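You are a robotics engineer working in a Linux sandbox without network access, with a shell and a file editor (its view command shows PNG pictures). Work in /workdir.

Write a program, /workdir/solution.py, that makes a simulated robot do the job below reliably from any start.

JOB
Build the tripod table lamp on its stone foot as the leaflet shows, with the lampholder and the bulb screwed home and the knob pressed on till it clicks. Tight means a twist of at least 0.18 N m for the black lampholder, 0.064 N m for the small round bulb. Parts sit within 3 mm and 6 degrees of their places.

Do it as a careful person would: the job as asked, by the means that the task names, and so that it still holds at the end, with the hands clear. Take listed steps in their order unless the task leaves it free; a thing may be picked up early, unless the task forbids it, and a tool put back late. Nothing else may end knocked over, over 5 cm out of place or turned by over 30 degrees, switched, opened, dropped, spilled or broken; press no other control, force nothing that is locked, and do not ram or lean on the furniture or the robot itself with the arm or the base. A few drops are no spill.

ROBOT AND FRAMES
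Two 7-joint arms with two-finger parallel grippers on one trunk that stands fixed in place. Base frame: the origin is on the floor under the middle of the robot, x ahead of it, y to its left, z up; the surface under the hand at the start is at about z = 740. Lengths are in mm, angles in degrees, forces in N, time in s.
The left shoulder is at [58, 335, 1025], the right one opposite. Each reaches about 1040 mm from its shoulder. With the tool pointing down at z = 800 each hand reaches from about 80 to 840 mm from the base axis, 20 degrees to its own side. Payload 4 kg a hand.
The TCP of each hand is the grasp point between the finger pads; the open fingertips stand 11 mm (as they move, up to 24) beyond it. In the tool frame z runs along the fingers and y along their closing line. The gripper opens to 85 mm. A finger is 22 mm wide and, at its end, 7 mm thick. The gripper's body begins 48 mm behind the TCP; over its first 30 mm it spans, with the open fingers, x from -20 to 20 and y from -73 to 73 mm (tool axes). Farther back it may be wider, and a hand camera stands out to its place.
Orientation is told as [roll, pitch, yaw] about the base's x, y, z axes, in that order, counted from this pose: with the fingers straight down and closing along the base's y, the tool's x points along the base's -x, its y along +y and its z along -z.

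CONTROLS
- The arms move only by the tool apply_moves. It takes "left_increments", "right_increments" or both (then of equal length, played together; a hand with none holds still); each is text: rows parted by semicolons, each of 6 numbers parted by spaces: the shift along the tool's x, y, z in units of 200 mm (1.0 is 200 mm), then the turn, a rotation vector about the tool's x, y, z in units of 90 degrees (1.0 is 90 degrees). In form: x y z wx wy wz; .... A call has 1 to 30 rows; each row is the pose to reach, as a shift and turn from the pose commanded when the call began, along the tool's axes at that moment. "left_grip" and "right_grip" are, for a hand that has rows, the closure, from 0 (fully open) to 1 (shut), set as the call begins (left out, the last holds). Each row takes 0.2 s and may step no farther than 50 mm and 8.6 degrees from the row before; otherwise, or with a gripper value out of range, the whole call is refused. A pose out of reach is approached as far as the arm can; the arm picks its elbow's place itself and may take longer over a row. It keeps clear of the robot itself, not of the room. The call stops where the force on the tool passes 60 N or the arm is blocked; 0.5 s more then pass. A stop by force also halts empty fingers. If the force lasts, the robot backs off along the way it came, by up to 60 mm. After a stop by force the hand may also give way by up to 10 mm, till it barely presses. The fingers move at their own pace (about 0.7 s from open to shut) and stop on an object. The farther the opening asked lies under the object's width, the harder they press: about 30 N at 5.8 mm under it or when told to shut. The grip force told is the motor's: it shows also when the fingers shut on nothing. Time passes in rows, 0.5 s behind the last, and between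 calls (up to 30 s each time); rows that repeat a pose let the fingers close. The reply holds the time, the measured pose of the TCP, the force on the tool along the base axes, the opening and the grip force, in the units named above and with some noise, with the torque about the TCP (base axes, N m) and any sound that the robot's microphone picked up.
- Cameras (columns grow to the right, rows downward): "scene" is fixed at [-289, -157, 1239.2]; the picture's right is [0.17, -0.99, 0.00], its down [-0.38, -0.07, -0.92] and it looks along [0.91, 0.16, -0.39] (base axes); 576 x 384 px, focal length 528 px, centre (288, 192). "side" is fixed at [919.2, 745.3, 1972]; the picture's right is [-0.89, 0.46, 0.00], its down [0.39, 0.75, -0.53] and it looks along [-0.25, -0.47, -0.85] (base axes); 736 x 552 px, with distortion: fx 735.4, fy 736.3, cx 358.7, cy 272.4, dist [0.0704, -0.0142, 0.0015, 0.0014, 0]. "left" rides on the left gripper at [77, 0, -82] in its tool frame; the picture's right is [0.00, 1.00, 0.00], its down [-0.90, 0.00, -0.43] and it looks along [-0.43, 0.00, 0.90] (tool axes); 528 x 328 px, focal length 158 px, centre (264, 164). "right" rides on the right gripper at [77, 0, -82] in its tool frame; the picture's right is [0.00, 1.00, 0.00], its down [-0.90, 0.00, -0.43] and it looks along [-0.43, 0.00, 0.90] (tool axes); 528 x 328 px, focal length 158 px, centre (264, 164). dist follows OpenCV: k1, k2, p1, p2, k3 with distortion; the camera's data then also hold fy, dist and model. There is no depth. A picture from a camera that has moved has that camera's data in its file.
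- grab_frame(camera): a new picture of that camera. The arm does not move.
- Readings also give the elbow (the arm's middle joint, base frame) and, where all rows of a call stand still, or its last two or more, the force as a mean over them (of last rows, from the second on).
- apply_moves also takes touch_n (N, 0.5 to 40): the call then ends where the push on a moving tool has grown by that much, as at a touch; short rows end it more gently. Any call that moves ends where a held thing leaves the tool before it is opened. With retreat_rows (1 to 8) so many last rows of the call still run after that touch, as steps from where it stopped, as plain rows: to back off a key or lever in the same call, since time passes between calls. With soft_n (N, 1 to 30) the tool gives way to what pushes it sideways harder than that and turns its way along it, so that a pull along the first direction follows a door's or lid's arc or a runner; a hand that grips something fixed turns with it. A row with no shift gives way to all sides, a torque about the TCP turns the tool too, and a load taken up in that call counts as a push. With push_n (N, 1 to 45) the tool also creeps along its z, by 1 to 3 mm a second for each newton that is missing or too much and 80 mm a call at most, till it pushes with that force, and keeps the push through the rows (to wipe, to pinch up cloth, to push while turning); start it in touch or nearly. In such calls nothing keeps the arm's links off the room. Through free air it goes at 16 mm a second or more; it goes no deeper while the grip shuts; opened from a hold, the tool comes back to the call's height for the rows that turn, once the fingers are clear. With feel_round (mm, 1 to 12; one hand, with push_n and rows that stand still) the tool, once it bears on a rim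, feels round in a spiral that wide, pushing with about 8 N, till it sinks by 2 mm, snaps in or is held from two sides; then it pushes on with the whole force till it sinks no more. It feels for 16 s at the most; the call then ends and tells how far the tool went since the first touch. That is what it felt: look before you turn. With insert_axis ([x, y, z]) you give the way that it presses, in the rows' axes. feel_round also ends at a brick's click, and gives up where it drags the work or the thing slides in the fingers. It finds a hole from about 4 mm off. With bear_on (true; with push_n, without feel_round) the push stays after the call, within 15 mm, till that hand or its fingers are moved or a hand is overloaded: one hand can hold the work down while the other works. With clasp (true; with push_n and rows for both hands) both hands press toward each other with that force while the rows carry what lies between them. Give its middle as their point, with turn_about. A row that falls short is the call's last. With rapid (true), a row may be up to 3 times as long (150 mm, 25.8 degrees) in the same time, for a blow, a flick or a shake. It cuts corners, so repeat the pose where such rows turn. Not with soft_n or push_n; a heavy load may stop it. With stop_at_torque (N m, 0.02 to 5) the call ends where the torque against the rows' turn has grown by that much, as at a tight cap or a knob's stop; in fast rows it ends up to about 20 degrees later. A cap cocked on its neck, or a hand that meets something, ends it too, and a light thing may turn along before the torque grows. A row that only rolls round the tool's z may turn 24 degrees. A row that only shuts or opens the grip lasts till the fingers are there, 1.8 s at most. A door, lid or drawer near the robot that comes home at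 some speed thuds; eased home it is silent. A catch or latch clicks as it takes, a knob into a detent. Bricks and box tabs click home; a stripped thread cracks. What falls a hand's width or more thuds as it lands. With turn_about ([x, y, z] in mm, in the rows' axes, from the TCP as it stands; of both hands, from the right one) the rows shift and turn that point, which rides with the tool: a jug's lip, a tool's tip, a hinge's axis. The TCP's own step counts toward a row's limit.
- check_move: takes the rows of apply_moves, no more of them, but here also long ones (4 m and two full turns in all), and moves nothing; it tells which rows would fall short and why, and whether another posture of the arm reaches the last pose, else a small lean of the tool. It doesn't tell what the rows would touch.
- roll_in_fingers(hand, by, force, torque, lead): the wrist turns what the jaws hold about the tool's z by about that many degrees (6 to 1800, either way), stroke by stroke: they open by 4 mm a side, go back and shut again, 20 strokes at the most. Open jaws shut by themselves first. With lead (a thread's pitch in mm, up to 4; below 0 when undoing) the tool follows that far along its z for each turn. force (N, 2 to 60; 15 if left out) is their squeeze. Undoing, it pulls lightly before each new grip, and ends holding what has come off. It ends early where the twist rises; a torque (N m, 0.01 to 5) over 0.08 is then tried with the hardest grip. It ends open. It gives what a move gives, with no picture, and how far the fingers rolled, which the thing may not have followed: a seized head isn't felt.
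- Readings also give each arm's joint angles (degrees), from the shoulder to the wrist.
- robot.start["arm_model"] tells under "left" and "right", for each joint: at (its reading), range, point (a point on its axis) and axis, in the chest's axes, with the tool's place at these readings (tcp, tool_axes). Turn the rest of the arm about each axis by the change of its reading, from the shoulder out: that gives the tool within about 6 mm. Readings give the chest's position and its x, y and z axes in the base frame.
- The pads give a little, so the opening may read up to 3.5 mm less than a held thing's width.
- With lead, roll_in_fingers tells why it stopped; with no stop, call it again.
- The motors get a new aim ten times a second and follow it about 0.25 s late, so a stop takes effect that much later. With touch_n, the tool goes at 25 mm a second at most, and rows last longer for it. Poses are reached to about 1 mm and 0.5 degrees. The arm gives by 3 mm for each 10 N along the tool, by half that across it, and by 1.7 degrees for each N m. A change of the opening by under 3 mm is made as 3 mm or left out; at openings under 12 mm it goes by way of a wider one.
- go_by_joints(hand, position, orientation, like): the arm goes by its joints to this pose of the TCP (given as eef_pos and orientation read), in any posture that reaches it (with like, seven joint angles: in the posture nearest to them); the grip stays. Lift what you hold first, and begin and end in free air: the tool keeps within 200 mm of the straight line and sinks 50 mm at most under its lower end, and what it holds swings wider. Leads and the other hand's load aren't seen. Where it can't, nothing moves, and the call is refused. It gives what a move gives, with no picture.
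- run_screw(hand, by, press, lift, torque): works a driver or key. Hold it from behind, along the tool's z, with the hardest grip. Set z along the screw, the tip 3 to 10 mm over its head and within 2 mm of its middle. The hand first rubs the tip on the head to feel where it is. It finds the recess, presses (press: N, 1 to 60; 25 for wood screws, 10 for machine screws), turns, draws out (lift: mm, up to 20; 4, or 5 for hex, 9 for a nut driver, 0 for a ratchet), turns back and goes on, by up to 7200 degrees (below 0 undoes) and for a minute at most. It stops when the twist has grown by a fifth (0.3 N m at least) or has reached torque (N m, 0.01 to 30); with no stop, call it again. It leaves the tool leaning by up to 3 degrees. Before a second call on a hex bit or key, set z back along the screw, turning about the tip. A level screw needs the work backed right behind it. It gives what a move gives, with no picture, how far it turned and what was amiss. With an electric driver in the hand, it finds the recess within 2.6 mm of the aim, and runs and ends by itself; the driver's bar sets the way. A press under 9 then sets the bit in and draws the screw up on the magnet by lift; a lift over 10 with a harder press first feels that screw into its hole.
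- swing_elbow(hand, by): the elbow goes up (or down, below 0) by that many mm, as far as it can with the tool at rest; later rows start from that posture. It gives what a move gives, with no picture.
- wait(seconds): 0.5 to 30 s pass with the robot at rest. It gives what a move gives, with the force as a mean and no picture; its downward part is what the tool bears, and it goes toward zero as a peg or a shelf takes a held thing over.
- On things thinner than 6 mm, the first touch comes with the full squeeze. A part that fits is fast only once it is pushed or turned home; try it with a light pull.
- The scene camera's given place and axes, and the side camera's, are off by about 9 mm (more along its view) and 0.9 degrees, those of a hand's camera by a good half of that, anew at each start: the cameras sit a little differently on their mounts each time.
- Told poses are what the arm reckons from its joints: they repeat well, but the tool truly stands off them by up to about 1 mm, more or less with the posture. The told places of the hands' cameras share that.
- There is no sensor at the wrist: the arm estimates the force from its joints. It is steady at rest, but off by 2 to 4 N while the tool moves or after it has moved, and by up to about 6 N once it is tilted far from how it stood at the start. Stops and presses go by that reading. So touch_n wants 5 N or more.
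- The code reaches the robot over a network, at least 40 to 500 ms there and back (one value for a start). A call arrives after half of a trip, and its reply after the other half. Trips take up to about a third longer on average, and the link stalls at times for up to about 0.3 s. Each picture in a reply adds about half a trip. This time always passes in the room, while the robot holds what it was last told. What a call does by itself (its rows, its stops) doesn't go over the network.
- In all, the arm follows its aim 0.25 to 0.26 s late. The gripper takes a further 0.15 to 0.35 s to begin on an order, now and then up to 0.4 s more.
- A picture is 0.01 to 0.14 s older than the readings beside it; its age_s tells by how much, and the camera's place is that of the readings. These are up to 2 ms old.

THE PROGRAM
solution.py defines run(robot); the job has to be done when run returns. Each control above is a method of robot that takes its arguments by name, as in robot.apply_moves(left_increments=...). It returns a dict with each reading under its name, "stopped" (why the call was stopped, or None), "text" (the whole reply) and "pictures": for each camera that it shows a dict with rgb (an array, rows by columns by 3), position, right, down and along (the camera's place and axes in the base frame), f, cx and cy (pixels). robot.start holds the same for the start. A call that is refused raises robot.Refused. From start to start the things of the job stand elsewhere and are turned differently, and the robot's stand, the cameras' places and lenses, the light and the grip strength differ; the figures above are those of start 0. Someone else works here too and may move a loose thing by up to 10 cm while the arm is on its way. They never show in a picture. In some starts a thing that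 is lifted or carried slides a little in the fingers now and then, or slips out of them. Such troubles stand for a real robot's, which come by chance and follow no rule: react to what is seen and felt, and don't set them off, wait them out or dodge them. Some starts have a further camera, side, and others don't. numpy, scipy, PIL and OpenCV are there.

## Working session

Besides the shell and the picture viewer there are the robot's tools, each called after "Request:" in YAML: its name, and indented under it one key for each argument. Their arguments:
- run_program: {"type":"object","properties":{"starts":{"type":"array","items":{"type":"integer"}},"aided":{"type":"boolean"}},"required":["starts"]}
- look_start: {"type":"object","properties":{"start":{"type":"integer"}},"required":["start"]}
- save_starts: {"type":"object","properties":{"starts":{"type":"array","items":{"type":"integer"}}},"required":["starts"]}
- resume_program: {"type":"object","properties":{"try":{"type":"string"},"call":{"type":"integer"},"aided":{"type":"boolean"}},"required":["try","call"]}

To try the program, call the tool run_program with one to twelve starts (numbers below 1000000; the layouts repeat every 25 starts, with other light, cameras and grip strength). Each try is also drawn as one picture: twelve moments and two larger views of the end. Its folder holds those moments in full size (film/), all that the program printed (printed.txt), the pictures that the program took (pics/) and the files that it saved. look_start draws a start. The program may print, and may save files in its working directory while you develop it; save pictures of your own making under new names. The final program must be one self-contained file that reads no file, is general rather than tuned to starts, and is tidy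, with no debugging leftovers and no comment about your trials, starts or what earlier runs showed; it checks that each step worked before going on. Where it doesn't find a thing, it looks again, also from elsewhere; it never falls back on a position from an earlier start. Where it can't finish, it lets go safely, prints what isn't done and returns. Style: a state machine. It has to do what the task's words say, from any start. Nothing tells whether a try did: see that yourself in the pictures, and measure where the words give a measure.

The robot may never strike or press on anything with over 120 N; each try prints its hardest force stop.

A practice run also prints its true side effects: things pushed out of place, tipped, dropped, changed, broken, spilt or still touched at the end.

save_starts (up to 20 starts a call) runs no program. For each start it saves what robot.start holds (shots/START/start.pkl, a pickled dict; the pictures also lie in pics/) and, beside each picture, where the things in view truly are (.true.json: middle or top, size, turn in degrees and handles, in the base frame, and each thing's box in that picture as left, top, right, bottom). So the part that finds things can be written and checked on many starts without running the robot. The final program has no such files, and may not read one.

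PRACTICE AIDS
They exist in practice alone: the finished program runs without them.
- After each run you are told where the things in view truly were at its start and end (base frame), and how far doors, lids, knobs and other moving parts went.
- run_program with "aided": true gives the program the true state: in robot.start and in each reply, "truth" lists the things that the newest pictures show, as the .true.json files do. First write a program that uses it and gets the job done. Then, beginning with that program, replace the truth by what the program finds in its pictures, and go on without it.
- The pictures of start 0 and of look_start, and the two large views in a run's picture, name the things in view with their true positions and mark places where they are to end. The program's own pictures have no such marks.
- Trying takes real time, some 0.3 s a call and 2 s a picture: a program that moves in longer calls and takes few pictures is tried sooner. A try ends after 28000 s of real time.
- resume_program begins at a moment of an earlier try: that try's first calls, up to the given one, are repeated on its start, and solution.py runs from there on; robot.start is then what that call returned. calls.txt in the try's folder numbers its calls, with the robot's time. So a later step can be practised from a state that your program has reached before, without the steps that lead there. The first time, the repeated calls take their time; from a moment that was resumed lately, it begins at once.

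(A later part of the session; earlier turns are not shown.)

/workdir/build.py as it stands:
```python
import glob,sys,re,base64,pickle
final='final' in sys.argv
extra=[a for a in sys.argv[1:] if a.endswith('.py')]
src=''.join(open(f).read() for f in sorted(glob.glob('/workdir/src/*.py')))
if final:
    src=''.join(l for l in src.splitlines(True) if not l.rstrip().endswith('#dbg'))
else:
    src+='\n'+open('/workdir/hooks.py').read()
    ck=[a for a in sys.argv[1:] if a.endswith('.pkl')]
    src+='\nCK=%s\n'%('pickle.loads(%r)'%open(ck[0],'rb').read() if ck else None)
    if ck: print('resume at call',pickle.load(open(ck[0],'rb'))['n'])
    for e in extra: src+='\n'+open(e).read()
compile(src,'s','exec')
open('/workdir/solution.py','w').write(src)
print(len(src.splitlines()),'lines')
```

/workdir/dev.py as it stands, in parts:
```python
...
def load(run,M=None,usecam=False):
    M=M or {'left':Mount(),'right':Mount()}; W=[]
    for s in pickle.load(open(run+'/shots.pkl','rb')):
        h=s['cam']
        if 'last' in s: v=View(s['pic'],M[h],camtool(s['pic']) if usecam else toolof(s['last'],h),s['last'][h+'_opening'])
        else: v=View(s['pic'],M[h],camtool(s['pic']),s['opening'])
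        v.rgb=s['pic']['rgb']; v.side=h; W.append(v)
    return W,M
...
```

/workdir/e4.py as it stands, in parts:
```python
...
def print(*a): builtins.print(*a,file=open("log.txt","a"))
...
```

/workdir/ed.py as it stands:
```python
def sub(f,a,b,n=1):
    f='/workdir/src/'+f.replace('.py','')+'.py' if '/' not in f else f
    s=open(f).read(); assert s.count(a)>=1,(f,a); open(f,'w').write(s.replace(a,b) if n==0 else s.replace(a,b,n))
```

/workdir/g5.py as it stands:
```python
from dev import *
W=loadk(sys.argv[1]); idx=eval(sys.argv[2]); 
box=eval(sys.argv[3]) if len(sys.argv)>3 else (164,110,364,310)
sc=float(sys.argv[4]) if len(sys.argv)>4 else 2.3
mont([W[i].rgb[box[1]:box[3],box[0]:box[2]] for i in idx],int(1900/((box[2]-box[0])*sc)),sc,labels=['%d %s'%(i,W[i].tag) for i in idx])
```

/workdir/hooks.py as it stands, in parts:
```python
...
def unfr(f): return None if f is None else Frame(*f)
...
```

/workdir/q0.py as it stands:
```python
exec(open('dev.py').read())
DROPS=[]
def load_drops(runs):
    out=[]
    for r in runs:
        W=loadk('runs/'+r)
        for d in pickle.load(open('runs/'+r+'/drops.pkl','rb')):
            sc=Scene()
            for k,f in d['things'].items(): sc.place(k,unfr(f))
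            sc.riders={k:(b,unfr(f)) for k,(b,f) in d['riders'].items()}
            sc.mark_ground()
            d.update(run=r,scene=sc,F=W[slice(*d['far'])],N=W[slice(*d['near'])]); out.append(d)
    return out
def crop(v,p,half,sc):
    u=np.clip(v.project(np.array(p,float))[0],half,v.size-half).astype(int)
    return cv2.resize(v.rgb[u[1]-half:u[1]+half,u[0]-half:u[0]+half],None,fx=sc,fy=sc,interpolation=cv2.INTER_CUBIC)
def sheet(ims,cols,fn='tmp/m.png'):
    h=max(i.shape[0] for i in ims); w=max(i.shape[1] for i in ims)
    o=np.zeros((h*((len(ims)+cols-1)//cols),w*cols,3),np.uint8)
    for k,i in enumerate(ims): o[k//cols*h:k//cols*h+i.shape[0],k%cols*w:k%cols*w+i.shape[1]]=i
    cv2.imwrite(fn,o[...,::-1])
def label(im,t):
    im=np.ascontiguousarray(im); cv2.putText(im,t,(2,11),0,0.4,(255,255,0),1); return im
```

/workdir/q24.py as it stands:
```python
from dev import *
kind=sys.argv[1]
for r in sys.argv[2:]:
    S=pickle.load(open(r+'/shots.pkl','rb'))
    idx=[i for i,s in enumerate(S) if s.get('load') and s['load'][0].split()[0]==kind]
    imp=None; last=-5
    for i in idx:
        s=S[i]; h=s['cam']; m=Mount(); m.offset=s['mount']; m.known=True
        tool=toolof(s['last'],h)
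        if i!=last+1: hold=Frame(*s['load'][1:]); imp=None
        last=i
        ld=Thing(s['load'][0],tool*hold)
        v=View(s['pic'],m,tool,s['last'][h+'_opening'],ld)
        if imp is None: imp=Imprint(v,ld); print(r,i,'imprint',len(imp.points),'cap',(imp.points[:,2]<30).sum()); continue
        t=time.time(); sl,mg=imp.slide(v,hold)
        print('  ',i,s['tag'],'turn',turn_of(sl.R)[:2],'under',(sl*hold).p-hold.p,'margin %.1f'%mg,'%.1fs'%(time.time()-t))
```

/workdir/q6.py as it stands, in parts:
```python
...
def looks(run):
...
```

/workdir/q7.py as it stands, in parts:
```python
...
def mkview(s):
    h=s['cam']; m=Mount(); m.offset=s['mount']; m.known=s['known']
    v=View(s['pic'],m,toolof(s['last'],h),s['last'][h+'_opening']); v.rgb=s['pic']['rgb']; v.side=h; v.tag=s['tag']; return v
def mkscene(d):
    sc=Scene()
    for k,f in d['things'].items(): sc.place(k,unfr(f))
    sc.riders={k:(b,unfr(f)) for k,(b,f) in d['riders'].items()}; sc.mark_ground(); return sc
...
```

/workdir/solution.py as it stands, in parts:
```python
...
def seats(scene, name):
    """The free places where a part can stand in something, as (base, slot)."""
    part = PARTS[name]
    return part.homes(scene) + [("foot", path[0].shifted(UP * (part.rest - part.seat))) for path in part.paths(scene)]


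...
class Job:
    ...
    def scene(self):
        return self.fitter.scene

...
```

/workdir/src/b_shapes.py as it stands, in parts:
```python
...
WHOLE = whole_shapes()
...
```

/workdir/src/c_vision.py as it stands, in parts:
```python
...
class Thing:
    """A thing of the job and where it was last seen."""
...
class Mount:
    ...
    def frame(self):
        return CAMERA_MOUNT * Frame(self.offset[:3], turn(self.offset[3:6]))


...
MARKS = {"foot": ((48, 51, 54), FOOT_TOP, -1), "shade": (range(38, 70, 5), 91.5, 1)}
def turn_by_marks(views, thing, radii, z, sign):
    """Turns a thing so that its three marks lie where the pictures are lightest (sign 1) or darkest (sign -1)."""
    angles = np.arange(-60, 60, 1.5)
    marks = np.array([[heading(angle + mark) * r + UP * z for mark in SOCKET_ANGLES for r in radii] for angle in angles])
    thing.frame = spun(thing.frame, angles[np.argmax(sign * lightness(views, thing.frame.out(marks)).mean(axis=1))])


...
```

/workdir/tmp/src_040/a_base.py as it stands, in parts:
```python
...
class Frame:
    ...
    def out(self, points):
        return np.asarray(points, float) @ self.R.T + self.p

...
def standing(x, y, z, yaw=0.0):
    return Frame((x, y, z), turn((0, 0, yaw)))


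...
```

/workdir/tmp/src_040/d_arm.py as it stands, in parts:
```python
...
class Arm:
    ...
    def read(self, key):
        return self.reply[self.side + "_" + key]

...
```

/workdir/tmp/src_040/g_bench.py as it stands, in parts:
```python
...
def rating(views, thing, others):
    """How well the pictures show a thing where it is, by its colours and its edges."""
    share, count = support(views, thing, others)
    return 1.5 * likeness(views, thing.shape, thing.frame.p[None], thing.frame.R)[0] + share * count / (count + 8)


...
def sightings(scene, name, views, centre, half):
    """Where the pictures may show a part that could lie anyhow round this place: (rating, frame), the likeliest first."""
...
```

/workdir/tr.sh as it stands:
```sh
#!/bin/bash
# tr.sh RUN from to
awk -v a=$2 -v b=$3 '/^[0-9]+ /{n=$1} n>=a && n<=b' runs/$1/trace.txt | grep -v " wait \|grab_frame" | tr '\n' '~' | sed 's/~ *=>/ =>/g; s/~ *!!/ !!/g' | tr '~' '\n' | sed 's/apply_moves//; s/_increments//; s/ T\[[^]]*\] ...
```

```bash
cd /workdir && python3 q24.py bulb $(ls -d runs/040_* runs/037_* | grep -v 243) 2>&1 | tail -50; python3 g5.py runs/040_start247 "[110,111,117,118,119,125,126]" "(114,30,414,300)" 1.55; ./tr.sh 040_start247 1 99999 250 | grep -n "stopped\|!!" | tail -30
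```

```text
runs/037_start212 177 imprint 30 cap 8
   178 carry bulb turn [-0.35 -0.55] under [-0.63  0.29  0.35] margin -0.0 0.2s
   179 carry bulb turn [-0.35  0.25] under [0.16 0.29 0.27] margin -0.0 0.1s
runs/037_start219 205 imprint 30 cap 8
   206 carry bulb turn [0.2  0.12] under [ 0.18 -0.16 -0.25] margin 0.0 0.1s
   207 carry bulb turn [-0.4   0.28] under [ 0.48  0.33 -0.58] margin 0.1 0.1s
runs/037_start223 150 imprint 30 cap 8
runs/037_start223 161 imprint 42 cap 30
runs/037_start223 169 imprint 42 cap 28
runs/037_start223 183 imprint 30 cap 8
   184 carry bulb turn [-0.35  0.65] under [0.43 0.29 0.2 ] margin 0.0 0.1s
   185 carry bulb turn [-1.65  0.35] under [-0.44  1.35  1.7 ] margin 1.7 0.1s
runs/040_start227 89 imprint 31 cap 8
   90 carry bulb turn [0.   0.28] under [0.23 0.   0.17] margin -0.2 0.1s
   91 carry bulb turn [-0.2   0.45] under [ 0.37  0.16 -0.  ] margin 0.0 0.1s
runs/040_start230 89 imprint 31 cap 8
   90 carry bulb turn [ 0.2  -0.75] under [-0.34 -0.16 -0.28] margin 0.2 0.1s
   91 carry bulb turn [-0.8  -0.18] under [ 0.13  0.66 -0.28] margin -0.0 0.1s
runs/040_start231 79 imprint 30 cap 8
   80 carry bulb turn [0.2  0.03] under [ 0.2  -0.16 -0.45] margin 0.0 0.1s
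   81 carry bulb turn [-0.4   0.17] under [ 0.42  0.33 -0.45] margin 0.1 0.1s
runs/040_start233 87 imprint 32 cap 8
   88 carry bulb turn [ 2.   -1.47] under [-1.38 -1.64  0.13] margin 0.1 0.1s
   89 carry bulb turn [0.55 0.2 ] under [ 0.06 -0.45  0.37] margin 0.2 0.1s
runs/040_start236 79 imprint 28 cap 6
   80 carry bulb turn [2.2 1. ] under [ 0.65 -1.8   0.14] margin 0.4 0.1s
   81 carry bulb turn [-0.45 -0.28] under [-0.45  0.37  1.  ] margin 1.0 0.1s
runs/040_start238 96 imprint 31 cap 8
   97 carry bulb turn [-0.15 -0.9 ] under [-0.56  0.12 -0.08] margin 0.3 0.1s
   98 carry bulb turn [ 0.45 -0.03] under [-0.05 -0.37  0.52] margin 0.2 0.1s
runs/040_start241 79 imprint 30 cap 8
   80 carry bulb turn [-0.65 -0.45] under [-0.69  0.53  0.82] margin 0.5 0.1s
   81 carry bulb turn [ 0.2  -0.28] under [-0.4  -0.16  1.07] margin 0.7 0.1s
runs/040_start245 75 imprint 30 cap 8
   76 carry bulb turn [0.45 0.93] under [-1.52 -0.37  3.27] margin 3.5 0.1s
   77 carry bulb turn [1.   1.47] under [-1.07 -0.82  3.15] margin 4.5 0.1s
runs/040_start247 100 imprint 32 cap 8
   101 carry bulb turn [-0.8   0.08] under [0.06 0.66 0.1 ] margin 1.4 0.1s
   102 carry bulb turn [ 1.   -0.17] under [-0.14 -0.82 -0.01] margin 0.5 0.1s
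95:149 {'touch_n': 7.0, 'right': '11 rows -> [-2.22 0.54 9.87 0. 0. 0.]'} => t401.7 p[598.7, -87.7, 802.3] o[0.1, 15.1, -171.2] F[-1.1, 1.7, 1.4] op21.6 J[25 44 -3 91 14 31 -29] !! stopped in row 10 (right hand): TOUCH
100:156 {'touch_n': 7.0, 'right': '10 rows -> [-2.42 -0.21 9.4 0. 0. 0.]'} => t410.9 p[601.0, -88.1, 802.1] o[0.1, 15.1, -171.3] F[-1.3, 1.0, 0.1] op21.6 J[24 45 -3 91 14 31 -29] !! stopped in row 9 (right hand): TOUCH
106:164 {'touch_n': 7.0, 'right': '6 rows -> [-2.33 0. 8.69 0. 0. 0.]'} => t422.6 p[599.6, -89.3, 793.5] o[0.1, 15.1, -171.3] F[-1.7, 0.2, 1.2] op21.6 J[25 45 -3 92 14 29 -29] !! stopped in row 6 (right hand): TOUCH
111:169 {'touch_n': 38, 'right': '20 rows -> [-7.76 0. 28.98 0. 0. 0.]'} => t433.5 p[605.9, -87.5, 804.0] o[0.1, 15.1, -171.3] F[-2.3, -0.6, 4.2] op0.0 J[24 45 -3 90 13 32 -28] !! heard: snap | stopped in row 20 (right hand): TOUCH
138:209 {'touch_n': 7.0, 'left': '6 rows -> [3.83 -0. 8.15 0. 0. 0.]'} => t517.8 p[632.8, -17.5, 842.9] o[-0.2, -25.1, -111.5] F[0.3, -1.1, 1.1] op10.0 J[18 61 -6 49 -21 72 -82] !! stopped in row 6 (left hand): TOUCH
160:244 {'touch_n': 5.5, 'left': '17 rows -> [4.38 -0.08 8.86 0. 0. 0.]'} => t583.3 p[591.5, -50.4, 855.5] o[0.1, -25.0, 8.6] F[1.1, 0.6, 0.0] op10.0 J[27 52 -35 76 60 58 90] !! stopped in row 16 (left hand): TOUCH
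165:251 {'touch_n': 5.5, 'left': '17 rows -> [4.18 0.83 9.13 0. 0. 0.]'} => t593.3 p[592.3, -50.2, 857.7] o[-0.2, -25.1, 8.4] F[-1.9, -0.2, 0.9] op10.0 J[27 52 -35 76 60 57 90] !! stopped in row 10 (left hand): TOUCH
172:260 {'touch_n': 7.0, 'left': '6 rows -> [3.83 0. 8.15 0. 0. 0.]'} => t608.0 p[591.2, -49.8, 843.2] o[0.0, -25.2, 8.4] F[1.1, 0.5, 1.1] op10.0 J[28 53 -34 77 61 56 89] !! stopped in row 6 (left hand): TOUCH
199:300 {'touch_n': 5.5, 'right': '17 rows -> [4.24 -0.3 8.95 0. 0. 0.]'} => t693.7 p[640.1, -69.2, 855.9] o[0.0, -25.3, 128.5] F[-1.8, 0.2, 0.0] op10.0 J[11 64 -8 41 -16 86 -64] !! stopped in row 14 (right hand): TOUCH
204:307 {'touch_n': 5.5, 'right': '17 rows -> [3.26 -0.27 9.34 0. 0. 0.]'} => t703.6 p[639.2, -68.6, 858.2] o[-0.2, -25.2, 128.4] F[-2.1, -0.2, 0.8] op10.0 J[11 63 -8 42 -16 86 -64] !! stopped in row 9 (right hand): TOUCH
211:316 {'touch_n': 7.0, 'right': '6 rows -> [3.83 0. 8.15 0. 0. 0.]'} => t717.7 p[640.1, -69.2, 843.7] o[-0.2, -25.2, 128.4] F[-1.2, -0.2, 1.4] op10.0 J[11 64 -8 42 -16 84 -63] !! stopped in row 6 (right hand): TOUCH
238:356 {'touch_n': 7.0, 'left': '6 rows -> [-3.73 0. 8.19 0. 0. 0.]'} => t796.9 p[617.6, -42.8, 876.6] o[0.0, 24.6, 143.3] F[1.3, -0.3, 0.2] op40.8 J[23 44 -17 82 19 32 -11] !! stopped in row 6 (left hand): TOUCH
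262:393 {'touch_n': 7.0, 'left': '6 rows -> [-3.83 0. 8.14 0. 0. 0.]'} => t864.5 p[615.3, -41.8, 893.6] o[0.1, 25.2, 143.3] F[0.3, 0.3, 1.3] op26.0 J[24 42 -16 82 17 33 -9] !! stopped in row 6 (left hand): TOUCH
284:428 {'touch_n': 7.0, 'left': '6 rows -> [-2.34 -0. 8.69 0. 0. 0.]'} => t924.5 p[618.7, -43.6, 910.3] o[0.0, 15.1, 143.6] F[0.6, 0.6, 2.3] op14.8 J[25 47 -18 65 16 55 -6] !! stopped in row 6 (left hand): TOUCH
299:452 {'left': '12 rows -> [72.18 -0. -154.78 0. 0. 0.]'} => t966.1 p[782.4, 273.8, 894.2] o[-0.1, 24.9, 179.6] F[1.5, 0.7, 0.3] op20.4 J[2 48 -7 67 12 41 -12] !! heard: thud | stopped in row 8 (left hand): the held thing left the tool; the commanded p
349:530 {'touch_n': 7.0, 'left': '6 rows -> [-3.8 0. 8.16 0. 0. 0.]'} => t1154.8 p[617.2, -42.8, 921.3] o[-0.2, 24.8, 142.8] F[-0.9, -0.9, 0.6] op62.0 J[26 40 -12 79 11 37 -4] !! stopped in row 6 (left hand): TOUCH
374:568 {'touch_n': 7.0, 'right': '10 rows -> [-0.25 0.58 9.5 0. 0. 0.]'} => t1227.7 p[617.6, -40.5, 950.6] o[-0.2, 0.6, -156.9] F[-0.9, 0.8, -0.2] op24.8 J[20 50 -20 49 16 82 -12] !! stopped in row 10 (right hand): TOUCH
381:575 roll_in_fingers {'hand': 'right', 'by': 720, 'force': 20, 'torque': 0.34, 'lead': 1.25} => t1297.4 p[620.6, -44.9, 942.0] o[-0.2, 1.3, -157.1] F[-1.7, 1.5, -0.6] op37.2 J[23 48 -9 52 7 79 -8] !! fingers rolled: 720.0 | strokes: 6
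382:576 roll_in_fingers {'hand': 'right', 'by': 720, 'force': 20, 'torque': 0.34, 'lead': 1.25} => t1359.1 p[620.5, -45.1, 940.5] o[-0.9, 1.5, -157.4] F[-0.2, 0.8, 0.1] op36.0 J[24 48 -7 53 4 78 -6] !! fingers rolled: 720.0 | strokes: 6
383:577 roll_in_fingers {'hand': 'right', 'by': 720, 'force': 20, 'torque': 0.34, 'lead': 1.25} => t1377.3 p[620.3, -45.5, 940.5] o[-0.7, -0.6, 99.1] F[-0.4, 1.0, 0.4] op36.8 J[33 48 16 52 -12 80 -101] !! fingers rolled: 88.0 | strokes: 3 | stopped: the 
407:614 {'touch_n': 7.0, 'right': '6 rows -> [-3.8 0. 8.16 0. 0. 0.]'} => t1440.1 p[616.4, -46.6, 940.8] o[-0.1, 25.1, -156.7] F[-0.5, 2.2, 0.3] op31.6 J[25 32 -4 89 8 34 -10] !! stopped in row 6 (right hand): TOUCH
428:648 {'touch_n': 7.0, 'right': '6 rows -> [-0.04 0. 7.6 0. 0. 0.]'} => t1492.5 p[620.3, -44.9, 983.4] o[-0.3, 0.4, -156.6] F[-0.5, 0.5, 0.3] op39.3 J[25 48 -4 44 2 87 -5] !! stopped in row 6 (right hand): TOUCH
429:649 roll_in_fingers {'hand': 'right', 'by': 720, 'force': 20, 'torque': 0.125, 'lead': 2.8} => t1555.4 p[620.7, -44.8, 978.0] o[0.2, 0.5, -156.6] F[0.0, 1.0, 1.4] op57.6 J[25 48 -5 45 4 86 -5] !! fingers rolled: 720.0 | strokes: 6
430:650 roll_in_fingers {'hand': 'right', 'by': 720, 'force': 20, 'torque': 0.125, 'lead': 2.8} => t1597.6 p[620.3, -44.7, 976.0] o[1.0, 0.4, -161.2] F[-1.3, -0.5, -0.9] op57.6 J[26 48 -3 45 4 86 -10] !! fingers rolled: 353.0 | strokes: 5 | stopped: the 
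451:684 {'touch_n': 7.0, 'right': '7 rows -> [-3.85 0. 8.25 0. 0. 0.]'} => t1655.7 p[619.1, -45.3, 988.4] o[0.0, 25.1, -157.1] F[0.3, 3.0, 1.3] op55.6 J[25 30 -4 83 7 42 -10] !! stopped in row 7 (right hand): TOUCH
486:740 {'left': '1 rows -> [0. 0. 0. 0. 0. 0.]', 'left_grip': 1.0} => t1786.9 p[524.2, -275.7, 860.2] o[0.2, 25.6, 96.1] F[-1.3, 0.8, 2.1] op0.0 J[32 64 -42 51 27 52 25] !! stopped in row 1 (left hand): the held thing left the tool; the commanded pose i
527:807 {'touch_n': 7.0, 'left': '11 rows -> [-4.91 -0.59 9.74 0. 0. 0.]'} => t1932.3 p[620.1, -41.9, 1013.3] o[-0.1, 25.0, 128.7] F[0.2, -0.8, 0.5] op62.0 J[9 42 -42 67 25 56 4] !! stopped in row 11 (left hand): TOUCH
533:815 {'touch_n': 7.0, 'left': '5 rows -> [-2.95 0. 6.35 0. 0. 0.]'} => t1944.2 p[618.0, -41.9, 1009.8] o[-0.2, 25.7, 128.7] F[0.8, -1.2, 0.8] op62.0 J[9 41 -42 69 25 53 4] !! stopped in row 5 (left hand): TOUCH
538:822 {'touch_n': 7.0, 'left': '11 rows -> [-5.78 0.45 8.72 0. 0. 0.]'} => t1956.2 p[618.4, -40.8, 1012.1] o[-0.4, 34.6, 128.6] F[0.2, -1.4, 0.6] op62.0 J[3 38 -43 81 24 37 4] !! stopped in row 11 (left hand): TOUCH
543:829 {'touch_n': 7.0, 'left': '11 rows -> [-6.12 -0.04 7.98 0. 0. 0.]'} => t1966.4 p[617.9, -40.4, 1012.4] o[-0.4, 34.6, 128.6] F[0.4, -0.3, 0.3] op62.0 J[3 37 -43 81 24 37 4] !! stopped in row 11 (left hand): TOUCH
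```

View /workdir/tmp/m.png

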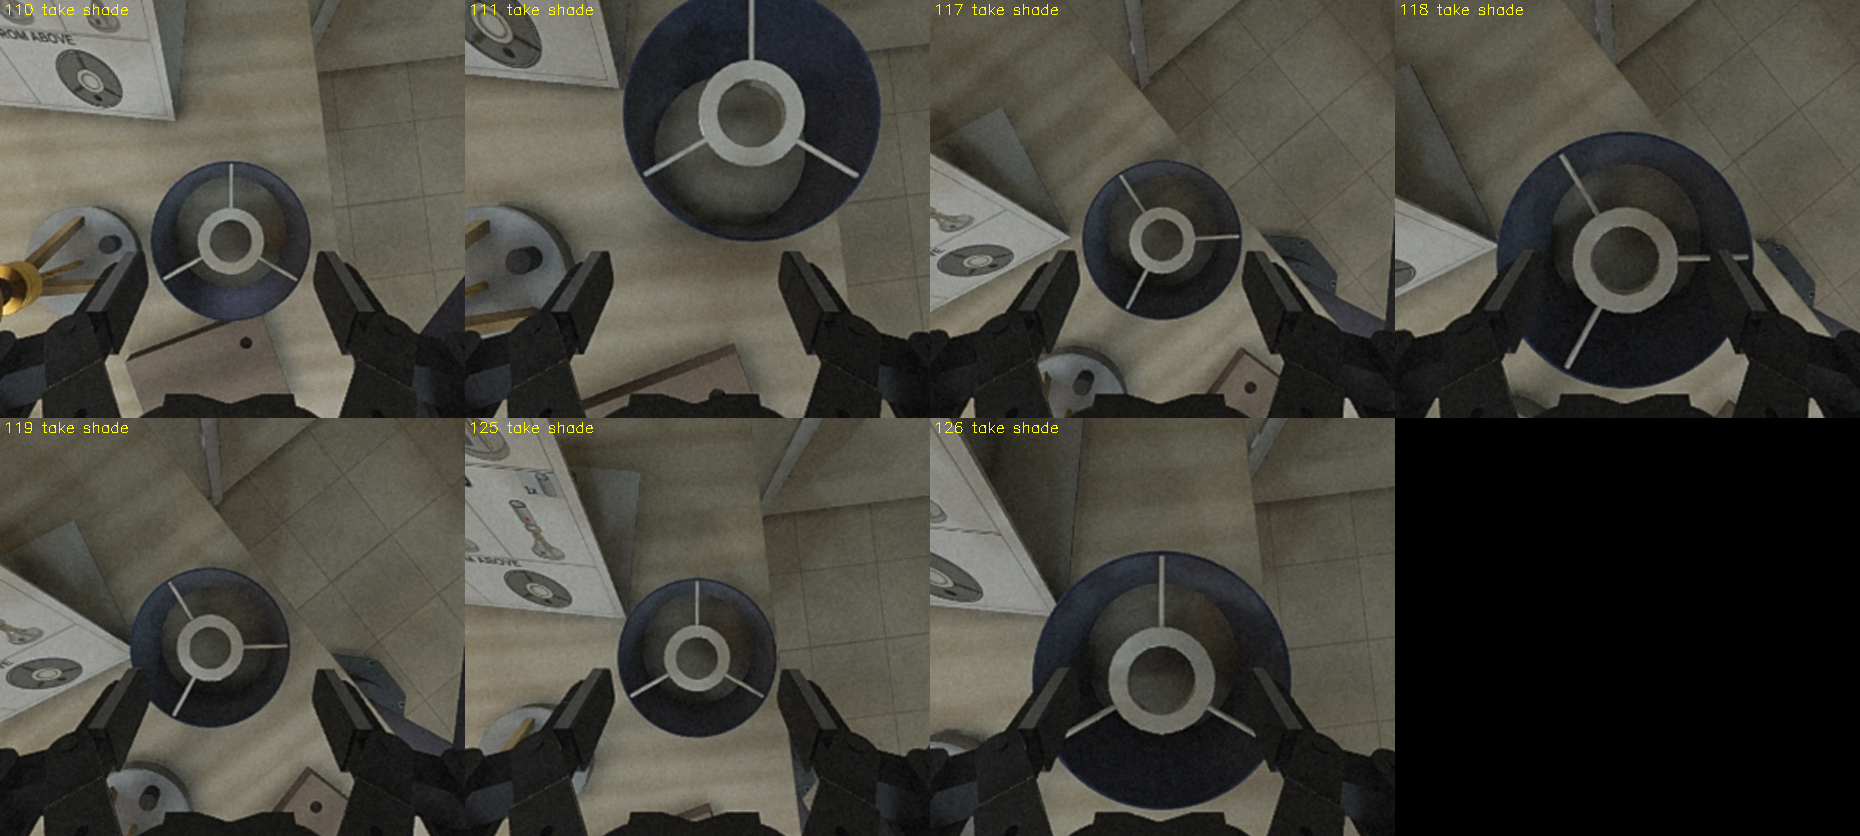

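```bash
cd /workdir && sed -n '/^def sightings/,/^def right_way/p' src/g_bench.py; cat q15.py
```

```text
def sightings(scene, name, views, centre, half):
    """Where the pictures may show a part that could lie anyhow round this place: (rating, frame), the likeliest first."""
    part, kind, others, close = PARTS[name], name.split()[0], scene.standing(), half < 100
    places = Heights(scene.cloud(["leaflet"]), margin=5).surfaces(area(centre, half, 3 if close else 4.5, TABLE_Z))
    guesses, seated, found, props = [], [], [], cKDTree(scene.cloud())
    for base, slot in seats(scene, name):
        thing, rocks = Thing(name, scene[base].frame * slot), base == "rack"
        if norm((thing.frame.out(WHOLE[kind].middle) - centre)[:2]) < half + 40:
            guesses.append((thing.at(thing.frame), Frame()))
            fit(views, {thing: (0.7, 0.7, 1, 3 * rocks, 0, 1)}, (8, 5, 3) * rocks + (2, 1.5), others, thing.frame.R)
            seated.append((rating(views, thing, others) + 0.3 * close, thing.frame))
    for shape, inner in RESTS[kind][not part.stands:]:
        for turns in np.arange(0, 360, 10 if part is LEG else 30).reshape(2, -1) if 1 < inner.lean < 179 else [[0]]:
            guesses += [(Thing(name, frame, shape), inner) for frame in scan(views, shape, places, yaws(turns), 4 - close - (len(turns) > 1))]
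    for thing, inner in guesses:
        fit(views, {thing: ON_TABLE}, (4, 3), others)
        if name in MARKS:
            turn_by_marks(views, thing, *MARKS[name])
        fit(views, {thing: ON_TABLE}, (2, 1.5), others)
        found.append((rating(views, thing, others), thing.frame * inner))
        for loose in variants(views, thing, inner) if close else ():
            fit(views, {loose: (8, 8, 8, 15, 15, 15)}, (6, 4, 3, 2, 1.5), others, pivot=inner.out(WHOLE[kind].middle))
            cloud = (loose.frame * inner).out(WHOLE[kind].cloud)
            rise = cloud[:, 2].min() - TABLE_Z
            doubt = 0.05 if props.query(cloud)[0].min() < 7 else 0.3 if rise > 2 else 0.15
            found.append((rating(views, loose, others) - doubt - 0.1 * max(0.0, -2 - rise), loose.frame * inner))
    parts = cKDTree(scene.cloud(set(scene.things) - set(PARTS)))
    found = [(quality - np.mean(parts.query(frame.out(WHOLE[kind].cloud))[0] < 3), frame) for quality, frame in found]
    return sorted(seated + found, key=lambda entry: -entry[0])


def right_way_round(views, thing, others, before):
exec(open('q7.py').read().split("SPEC=")[0])
import glob
J=[]
for r in sorted(sum([glob.glob('runs/%s*/looks.pkl'%a) for a in sys.argv[1:]],[])):
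    L=pickle.load(open(r,'rb')); S=pickle.load(open(r.replace('looks','shots'),'rb'))
    for d in L:
        if d['shots'][1]<=len(S): J.append((r,d,S[slice(*d['shots'])]))
def job(i):
    r,d,S=J[i]
    sc=mkscene(d); N=[mkview(s) for s in S]; kind=d['name'].split()[0]
    g=np.mean([v.camera.p for v in N[:2]+N[3:]],axis=0); g0=unfr(d['frame']).out(WHOLE[kind].middle)
    if norm((g-g0)[:2])<25 or d['name']!='leg 2': g=g0
    settle(sc,N,[b for b in ('foot',*TRAYS) if norm((sc[b].frame.p-g)[:2])<100])
    F=sightings(sc,d['name'],N,g,45)
    seat=[q for q,f in F if any(norm(f.p-(sc[b].frame*s).p)<3 and f.lean<4 for b,s in seats(sc,d['name']))]
    t=d['true']
    return ' '.join(map(str,[i,r[5:17],d['name'],d['shots'],'was',np.round(g0),'true',t and (np.round(t['centre']),t['tilt']),[('%.2f'%q,np.round(f.out(WHOLE[kind].middle)).astype(int).tolist(),int(f.lean)) for q,f in F[:2]],'seat',np.round(seat[:2],2)]))
with Pool(2) as P:
    for l in P.imap(job,eval(os.environ.get('I','range(len(J))'))): print(l,flush=True)
```

```bash
cd /workdir && cat > q25.py <<'E'
exec(open('q7.py').read().split("SPEC=")[0])
r='runs/040_start247/looks.pkl'
L=pickle.load(open(r,'rb')); S=pickle.load(open(r.replace('looks','shots'),'rb'))
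for d in L:
    if d['name']!='shade': continue
    sc=mkscene(d); N=[mkview(s) for s in S[slice(*d['shots'])]]
    last=unfr(d['last']); print('last',last.p,last.yaw,'got',unfr(d['frame']).p,unfr(d['frame']).yaw)
    g=last.out(WHOLE['shade'].middle)
    for q,f in sightings(sc,'shade',N,g,45): print('  %.2f'%q,f.p,'%.1f'%f.yaw,'%.1f'%f.lean)
    t=Thing('shade',unfr(d['frame'])); turn_by_marks(N,t,*MARKS['shade']); print('marks',t.frame.yaw, rating(N,t,sc.standing()))
E
python3 q25.py
```

```text
last [ 498.51 -186.4   740.  ] 7.448732257488321 got [ 525.83 -273.86  740.81] -25.334013780139763
  1.63 [ 525.83 -273.86  740.81] -25.3 0.3
  0.25 [ 533.84 -228.66  740.  ] -12.8 0.0
  0.24 [ 543.3  -171.09  740.  ] 18.1 0.0
  0.19 [ 495.38 -231.54  740.  ] -18.6 0.0
  0.19 [ 543.41 -170.1   741.56] 17.6 0.5
  0.13 [ 532.06 -228.58  738.7 ] -13.6 0.5
  0.07 [ 496.8  -231.97  742.42] -18.3 2.2
  -2.96 [ 467.56 -233.26  754.45] 1.0 44.9
  -4.26 [ 522.38 -166.85  761.72] -21.1 73.3
marks 7.665494524846363 1.8922861532477215
last [ 525.99 -274.07  740.81] -23.743133282235522 got [ 547.06 -282.03  740.  ] 7.859984991041895
  1.82 [ 547.06 -282.03  740.  ] 7.9 0.0
  1.75 [ 546.63 -281.5   740.89] 7.9 0.3
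  1.74 [ 546.66 -281.5   740.89] 7.9 0.3
  0.40 [ 571.52 -319.56  740.  ] 40.2 0.0
  0.36 [ 541.59 -231.98  740.  ] 1.7 0.0
  0.25 [ 570.59 -319.65  740.61] 39.8 0.4
  0.22 [ 540.74 -232.12  740.87] 1.2 0.3
  -3.08 [ 528.97 -223.79  746.74] 14.6 36.7
  -3.18 [ 524.45 -343.06  758.03] 35.2 49.7
marks 7.859984991041895 1.6441832213669125
```

```bash
cd /workdir && python3 - <<'E'
from ed import sub
sub('g_bench','''scene.last_seen[name]), shape)
        for base, slot in seats(scene, name):''','''scene.last_seen[name]), shape)
        if name in MARKS:
            turn_by_marks(views, scene[name], *MARKS[name])
        for base, slot in seats(scene, name):''')
E
python3 build.py final && python3 - <<'E'
import ast,re
src=open('/workdir/solution.py').read()
tree=ast.parse(src)
defs=set()
for n in ast.walk(tree):
    if isinstance(n,(ast.FunctionDef,ast.ClassDef)): defs.add(n.name)
for n in tree.body:
    if isinstance(n,ast.Assign):
        for t in n.targets:
            for x in ast.walk(t):
                if isinstance(x,ast.Name): defs.add(x.id)
for d in sorted(defs):
    if len(re.findall(r'\b'+re.escape(d)+r'\b',src))<2: print('unused',d)
# undefined names
import builtins,symtable
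st=symtable.symtable(src,'s','exec')
glob={s.get_name() for s in st.get_symbols() if s.is_assigned() or s.is_imported() or s.is_namespace()}
def walk(t):
    for s in t.get_symbols():
        if s.is_global() and s.is_referenced() and s.get_name() not in glob and not hasattr(builtins,s.get_name()): print('undefined',s.get_name(),t.get_name())
        if t.get_type()=='function' and s.is_local() and not s.is_referenced() and not s.get_name().startswith('_') and s.get_name()!='self' and not any(s.get_name() in [x.get_name() for x in c.get_symbols()] for c in t.get_children()): print('unused local',s.get_name(),t.get_name())
    for c in t.get_children(): walk(c)
walk(st)
print(max(map(len,src.splitlines())), sum(len(l)>130 for l in src.splitlines()), sum(len(l)>140 for l in src.splitlines()))
for a in set(re.findall(r'self\.(\w+)\s*(?:,[^=\n]*)?=',src)):
    if len(re.findall(r'\.'+a+r'\b',src))<2: print('attr',a)
E
grep -n "#" solution.py | grep -v "^[0-9]*:# ---" | cut -c1-200
```

```text
2518 lines
unused __getitem__
unused __mul__
unused local half_width slab
unused local half edge
unused local colours include
unused local moved include
unused local eye outline
unused local up face
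unused local .0 genexpr
unused local half finger_solids
unused local side finger_solids
unused local .0 genexpr
unused local pivot fit
unused local pixels scores
unused local .0 genexpr
unused local radii turn_by_marks
unused local z turn_by_marks
unused local angle turn_by_marks
unused local views turn_by_shaft
unused local frame turn_by_shaft
unused local .0 genexpr
unused local .0 genexpr
unused local base slots
unused local without groups
unused local without standing
unused local .0 genexpr
unused local .0 genexpr
unused local .0 genexpr
unused local .0 genexpr
unused local scene paths
unused local scene homes
unused local scene paths
unused local scene homes
unused local shape pinches
unused local taken homes
unused local .0 genexpr
unused local taken paths
unused local .0 genexpr
unused local .0 genexpr
unused local foot plan_put
unused local spin plan_put
unused local spin plan_part
unused local width drawn_up
unused local .0 genexpr
unused local mouth berths
unused local rest berths
unused local spot berths
unused local yaw berths
unused local origin plan_down
unused local final plan_rest
unused local hands plan_shift
unused local cloud plan_shift
unused local way plan_shift
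unused local paths plan_shift
unused local spin plan_shift
unused local low sites
unused local middle sites
unused local .0 genexpr
unused local parts sightings
unused local .0 genexpr
unused local point look_round
unused local height look_round
unused local beyond look_round
unused local centre survey
unused local seen survey
unused local .0 genexpr
unused local pitch spiral
unused local side tip_out
unused local clear tip_out
unused local .0 genexpr
unused local name aim
150 35 8
489:# Each part upright, and then in the ways that it can lie on a level top.
553:# Each colour is a range of lightness, redness and yellowness: logarithms, counted from the table's wood.
598:# Points on a thing's edges: their normals in the picture, how far along these an edge was found, and how strong it is.
936:# The three marks that tell how a round thing is turned: their radii, their height, and whether they are light or dark.
1403:THREADS = {"holder": (1.25, 0.34), "bulb": (2.8, 0.125)}  # lead in mm, tightening torque in N m
1439:# Who takes a part: with which grip, bearing `width` apart and opening to `wide`, and the part spun by how much.
1440:# Its path is told in the frame of a base (the foot or a tray), or with no base ends on the table.
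1771:# Where to look for the foot: the hand, and the bearing and distance from its shoulder.
1773:# What is looked for, and how: the spacing of the places and the turns that are tried, and the least match of colours and edges.
1779:GLIMPSED, RECOGNISED, UNMISTAKABLE = 1.3, 1.4, 1.6  # ratings
1780:OVERHEAD = 325  # the least height of a camera over the table at which the fingers clear the foot's rod
```

```bash
cd /workdir && cat > lint.py <<'E'
import ast,re
src=open('/workdir/solution.py').read(); tree=ast.parse(src)
for f in ast.walk(tree):
    if isinstance(f,ast.FunctionDef):
        loads={n.id for n in ast.walk(f) if isinstance(n,ast.Name) and isinstance(n.ctx,ast.Load)}
        stores={n.id for n in ast.walk(f) if isinstance(n,ast.Name) and isinstance(n.ctx,ast.Store)}|{a.arg for a in f.args.args}
        for s in stores-loads-{'_','self'}: print('unused',s,'in',f.name)
for i,l in enumerate(src.splitlines()):
    if len(l)>135: print(i+1,len(l),l.strip()[:170])
E
python3 lint.py
```

```text
unused scene in paths
unused scene in homes
unused scene in paths
unused scene in homes
unused shape in pinches
unused name in aim
455 140 ("collar", [(18, 0, -1), (4.6, 13, -1), (4.6, 15.2, 1)]), ("cup", [(4.8, 0, -1), (4.8, 1.8, 1), (29, 12.1, 1)])):
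773 137 move = np.linalg.solve(block.T @ (block * robust[:, None]) + np.diag(prior), block.T @ (robust * miss) - prior * state[free])
1051 136 return np.array([self.bearing_to(pose), norm(self.wrist(pose)[:2]), pose.p[2], pose.azimuth - self.bearing_to(pose), pose.tilt])
1124 136 self.reply = self.robot.go_by_joints(hand=self.side, position=pose.p.tolist(), orientation=angles.tolist(), like=list(like))
1282 150 ((a, up, 16), (up, down, int(extent / 12) + 16))), [arm.from_polar(polar) for polar in np.linspace(down, b, 16)[1:-1]] + [goal], False
1328 137 """The lines on which the fingers can close however it lies, as (cost, width, the part's spin, a frame with y along the line)."""
1382 145 return [[standing(0, 0, 0, angle) * standing(SOCKET_OUT + x, 0, z) for x, z in ((0, self.seat), (0, self.top + 10), (16, self.top + 22))]
1511 137 yield cost, None, [[standing(*spot, yaw).shifted(UP * z) * rest for z in (0, 40)] for spot in spots for yaw in range(0, 360, 20)]
1534 136 self.known[self.key(frame)] = plan.worth if plan else -50.0 if stands_ready(scene, name) else self.random.uniform(-150, -90)
1551 143 beat, best = worth, take._replace(worth=worth, grip=grip, base=base, path=[origin.inverse() * frame for frame in path])
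1573 141 ways = {(hand, spin): list(berths(scene, name, hand, spun(thing.frame, spin).R)) for hand in hands for spin in {way[2] for way in grips}}
1580 141 best = plan_down(scene, Plan(take - cost, hand, grip, width, width + 9, spin, None, None), name, useful, prospects, beat) or best
1588 139 way = [spun(foot, swing * share).shifted((site.p - foot.p) * share + UP * 30) for share in np.linspace(0, 1, int(abs(swing) / 30) + 2)]
1626 137 if min(gaps) > min(FOOT_ROOM, gaps[0] - 1) and scene.ground.distance(start + shift) < max(-60, scene.ground.distance(start) + 1):
1841 142 guesses += [(Thing(name, frame, shape), inner) for frame in scan(views, shape, places, yaws(turns), 4 - close - (len(turns) > 1))]
2049 144 if norm(off.p[:2]) < 3 and part.seat - part.rest - 3.5 < off.p[2] < 3.5 and off.lean < 8 and (part is not LEG or abs(off.yaw) < 15):
2050 136 scene.seat(name, base, slot.shifted(UP * np.clip(off.p[2], part.seat - part.rest, 0)) if base == "foot" else slot * off)
2171 144 rooms = [min(min(hand.ease(pose) / 3, clearance(pose, 40, cloud)) for pose in (level, level.rolled(50 * side))) for level, side in ways]
```

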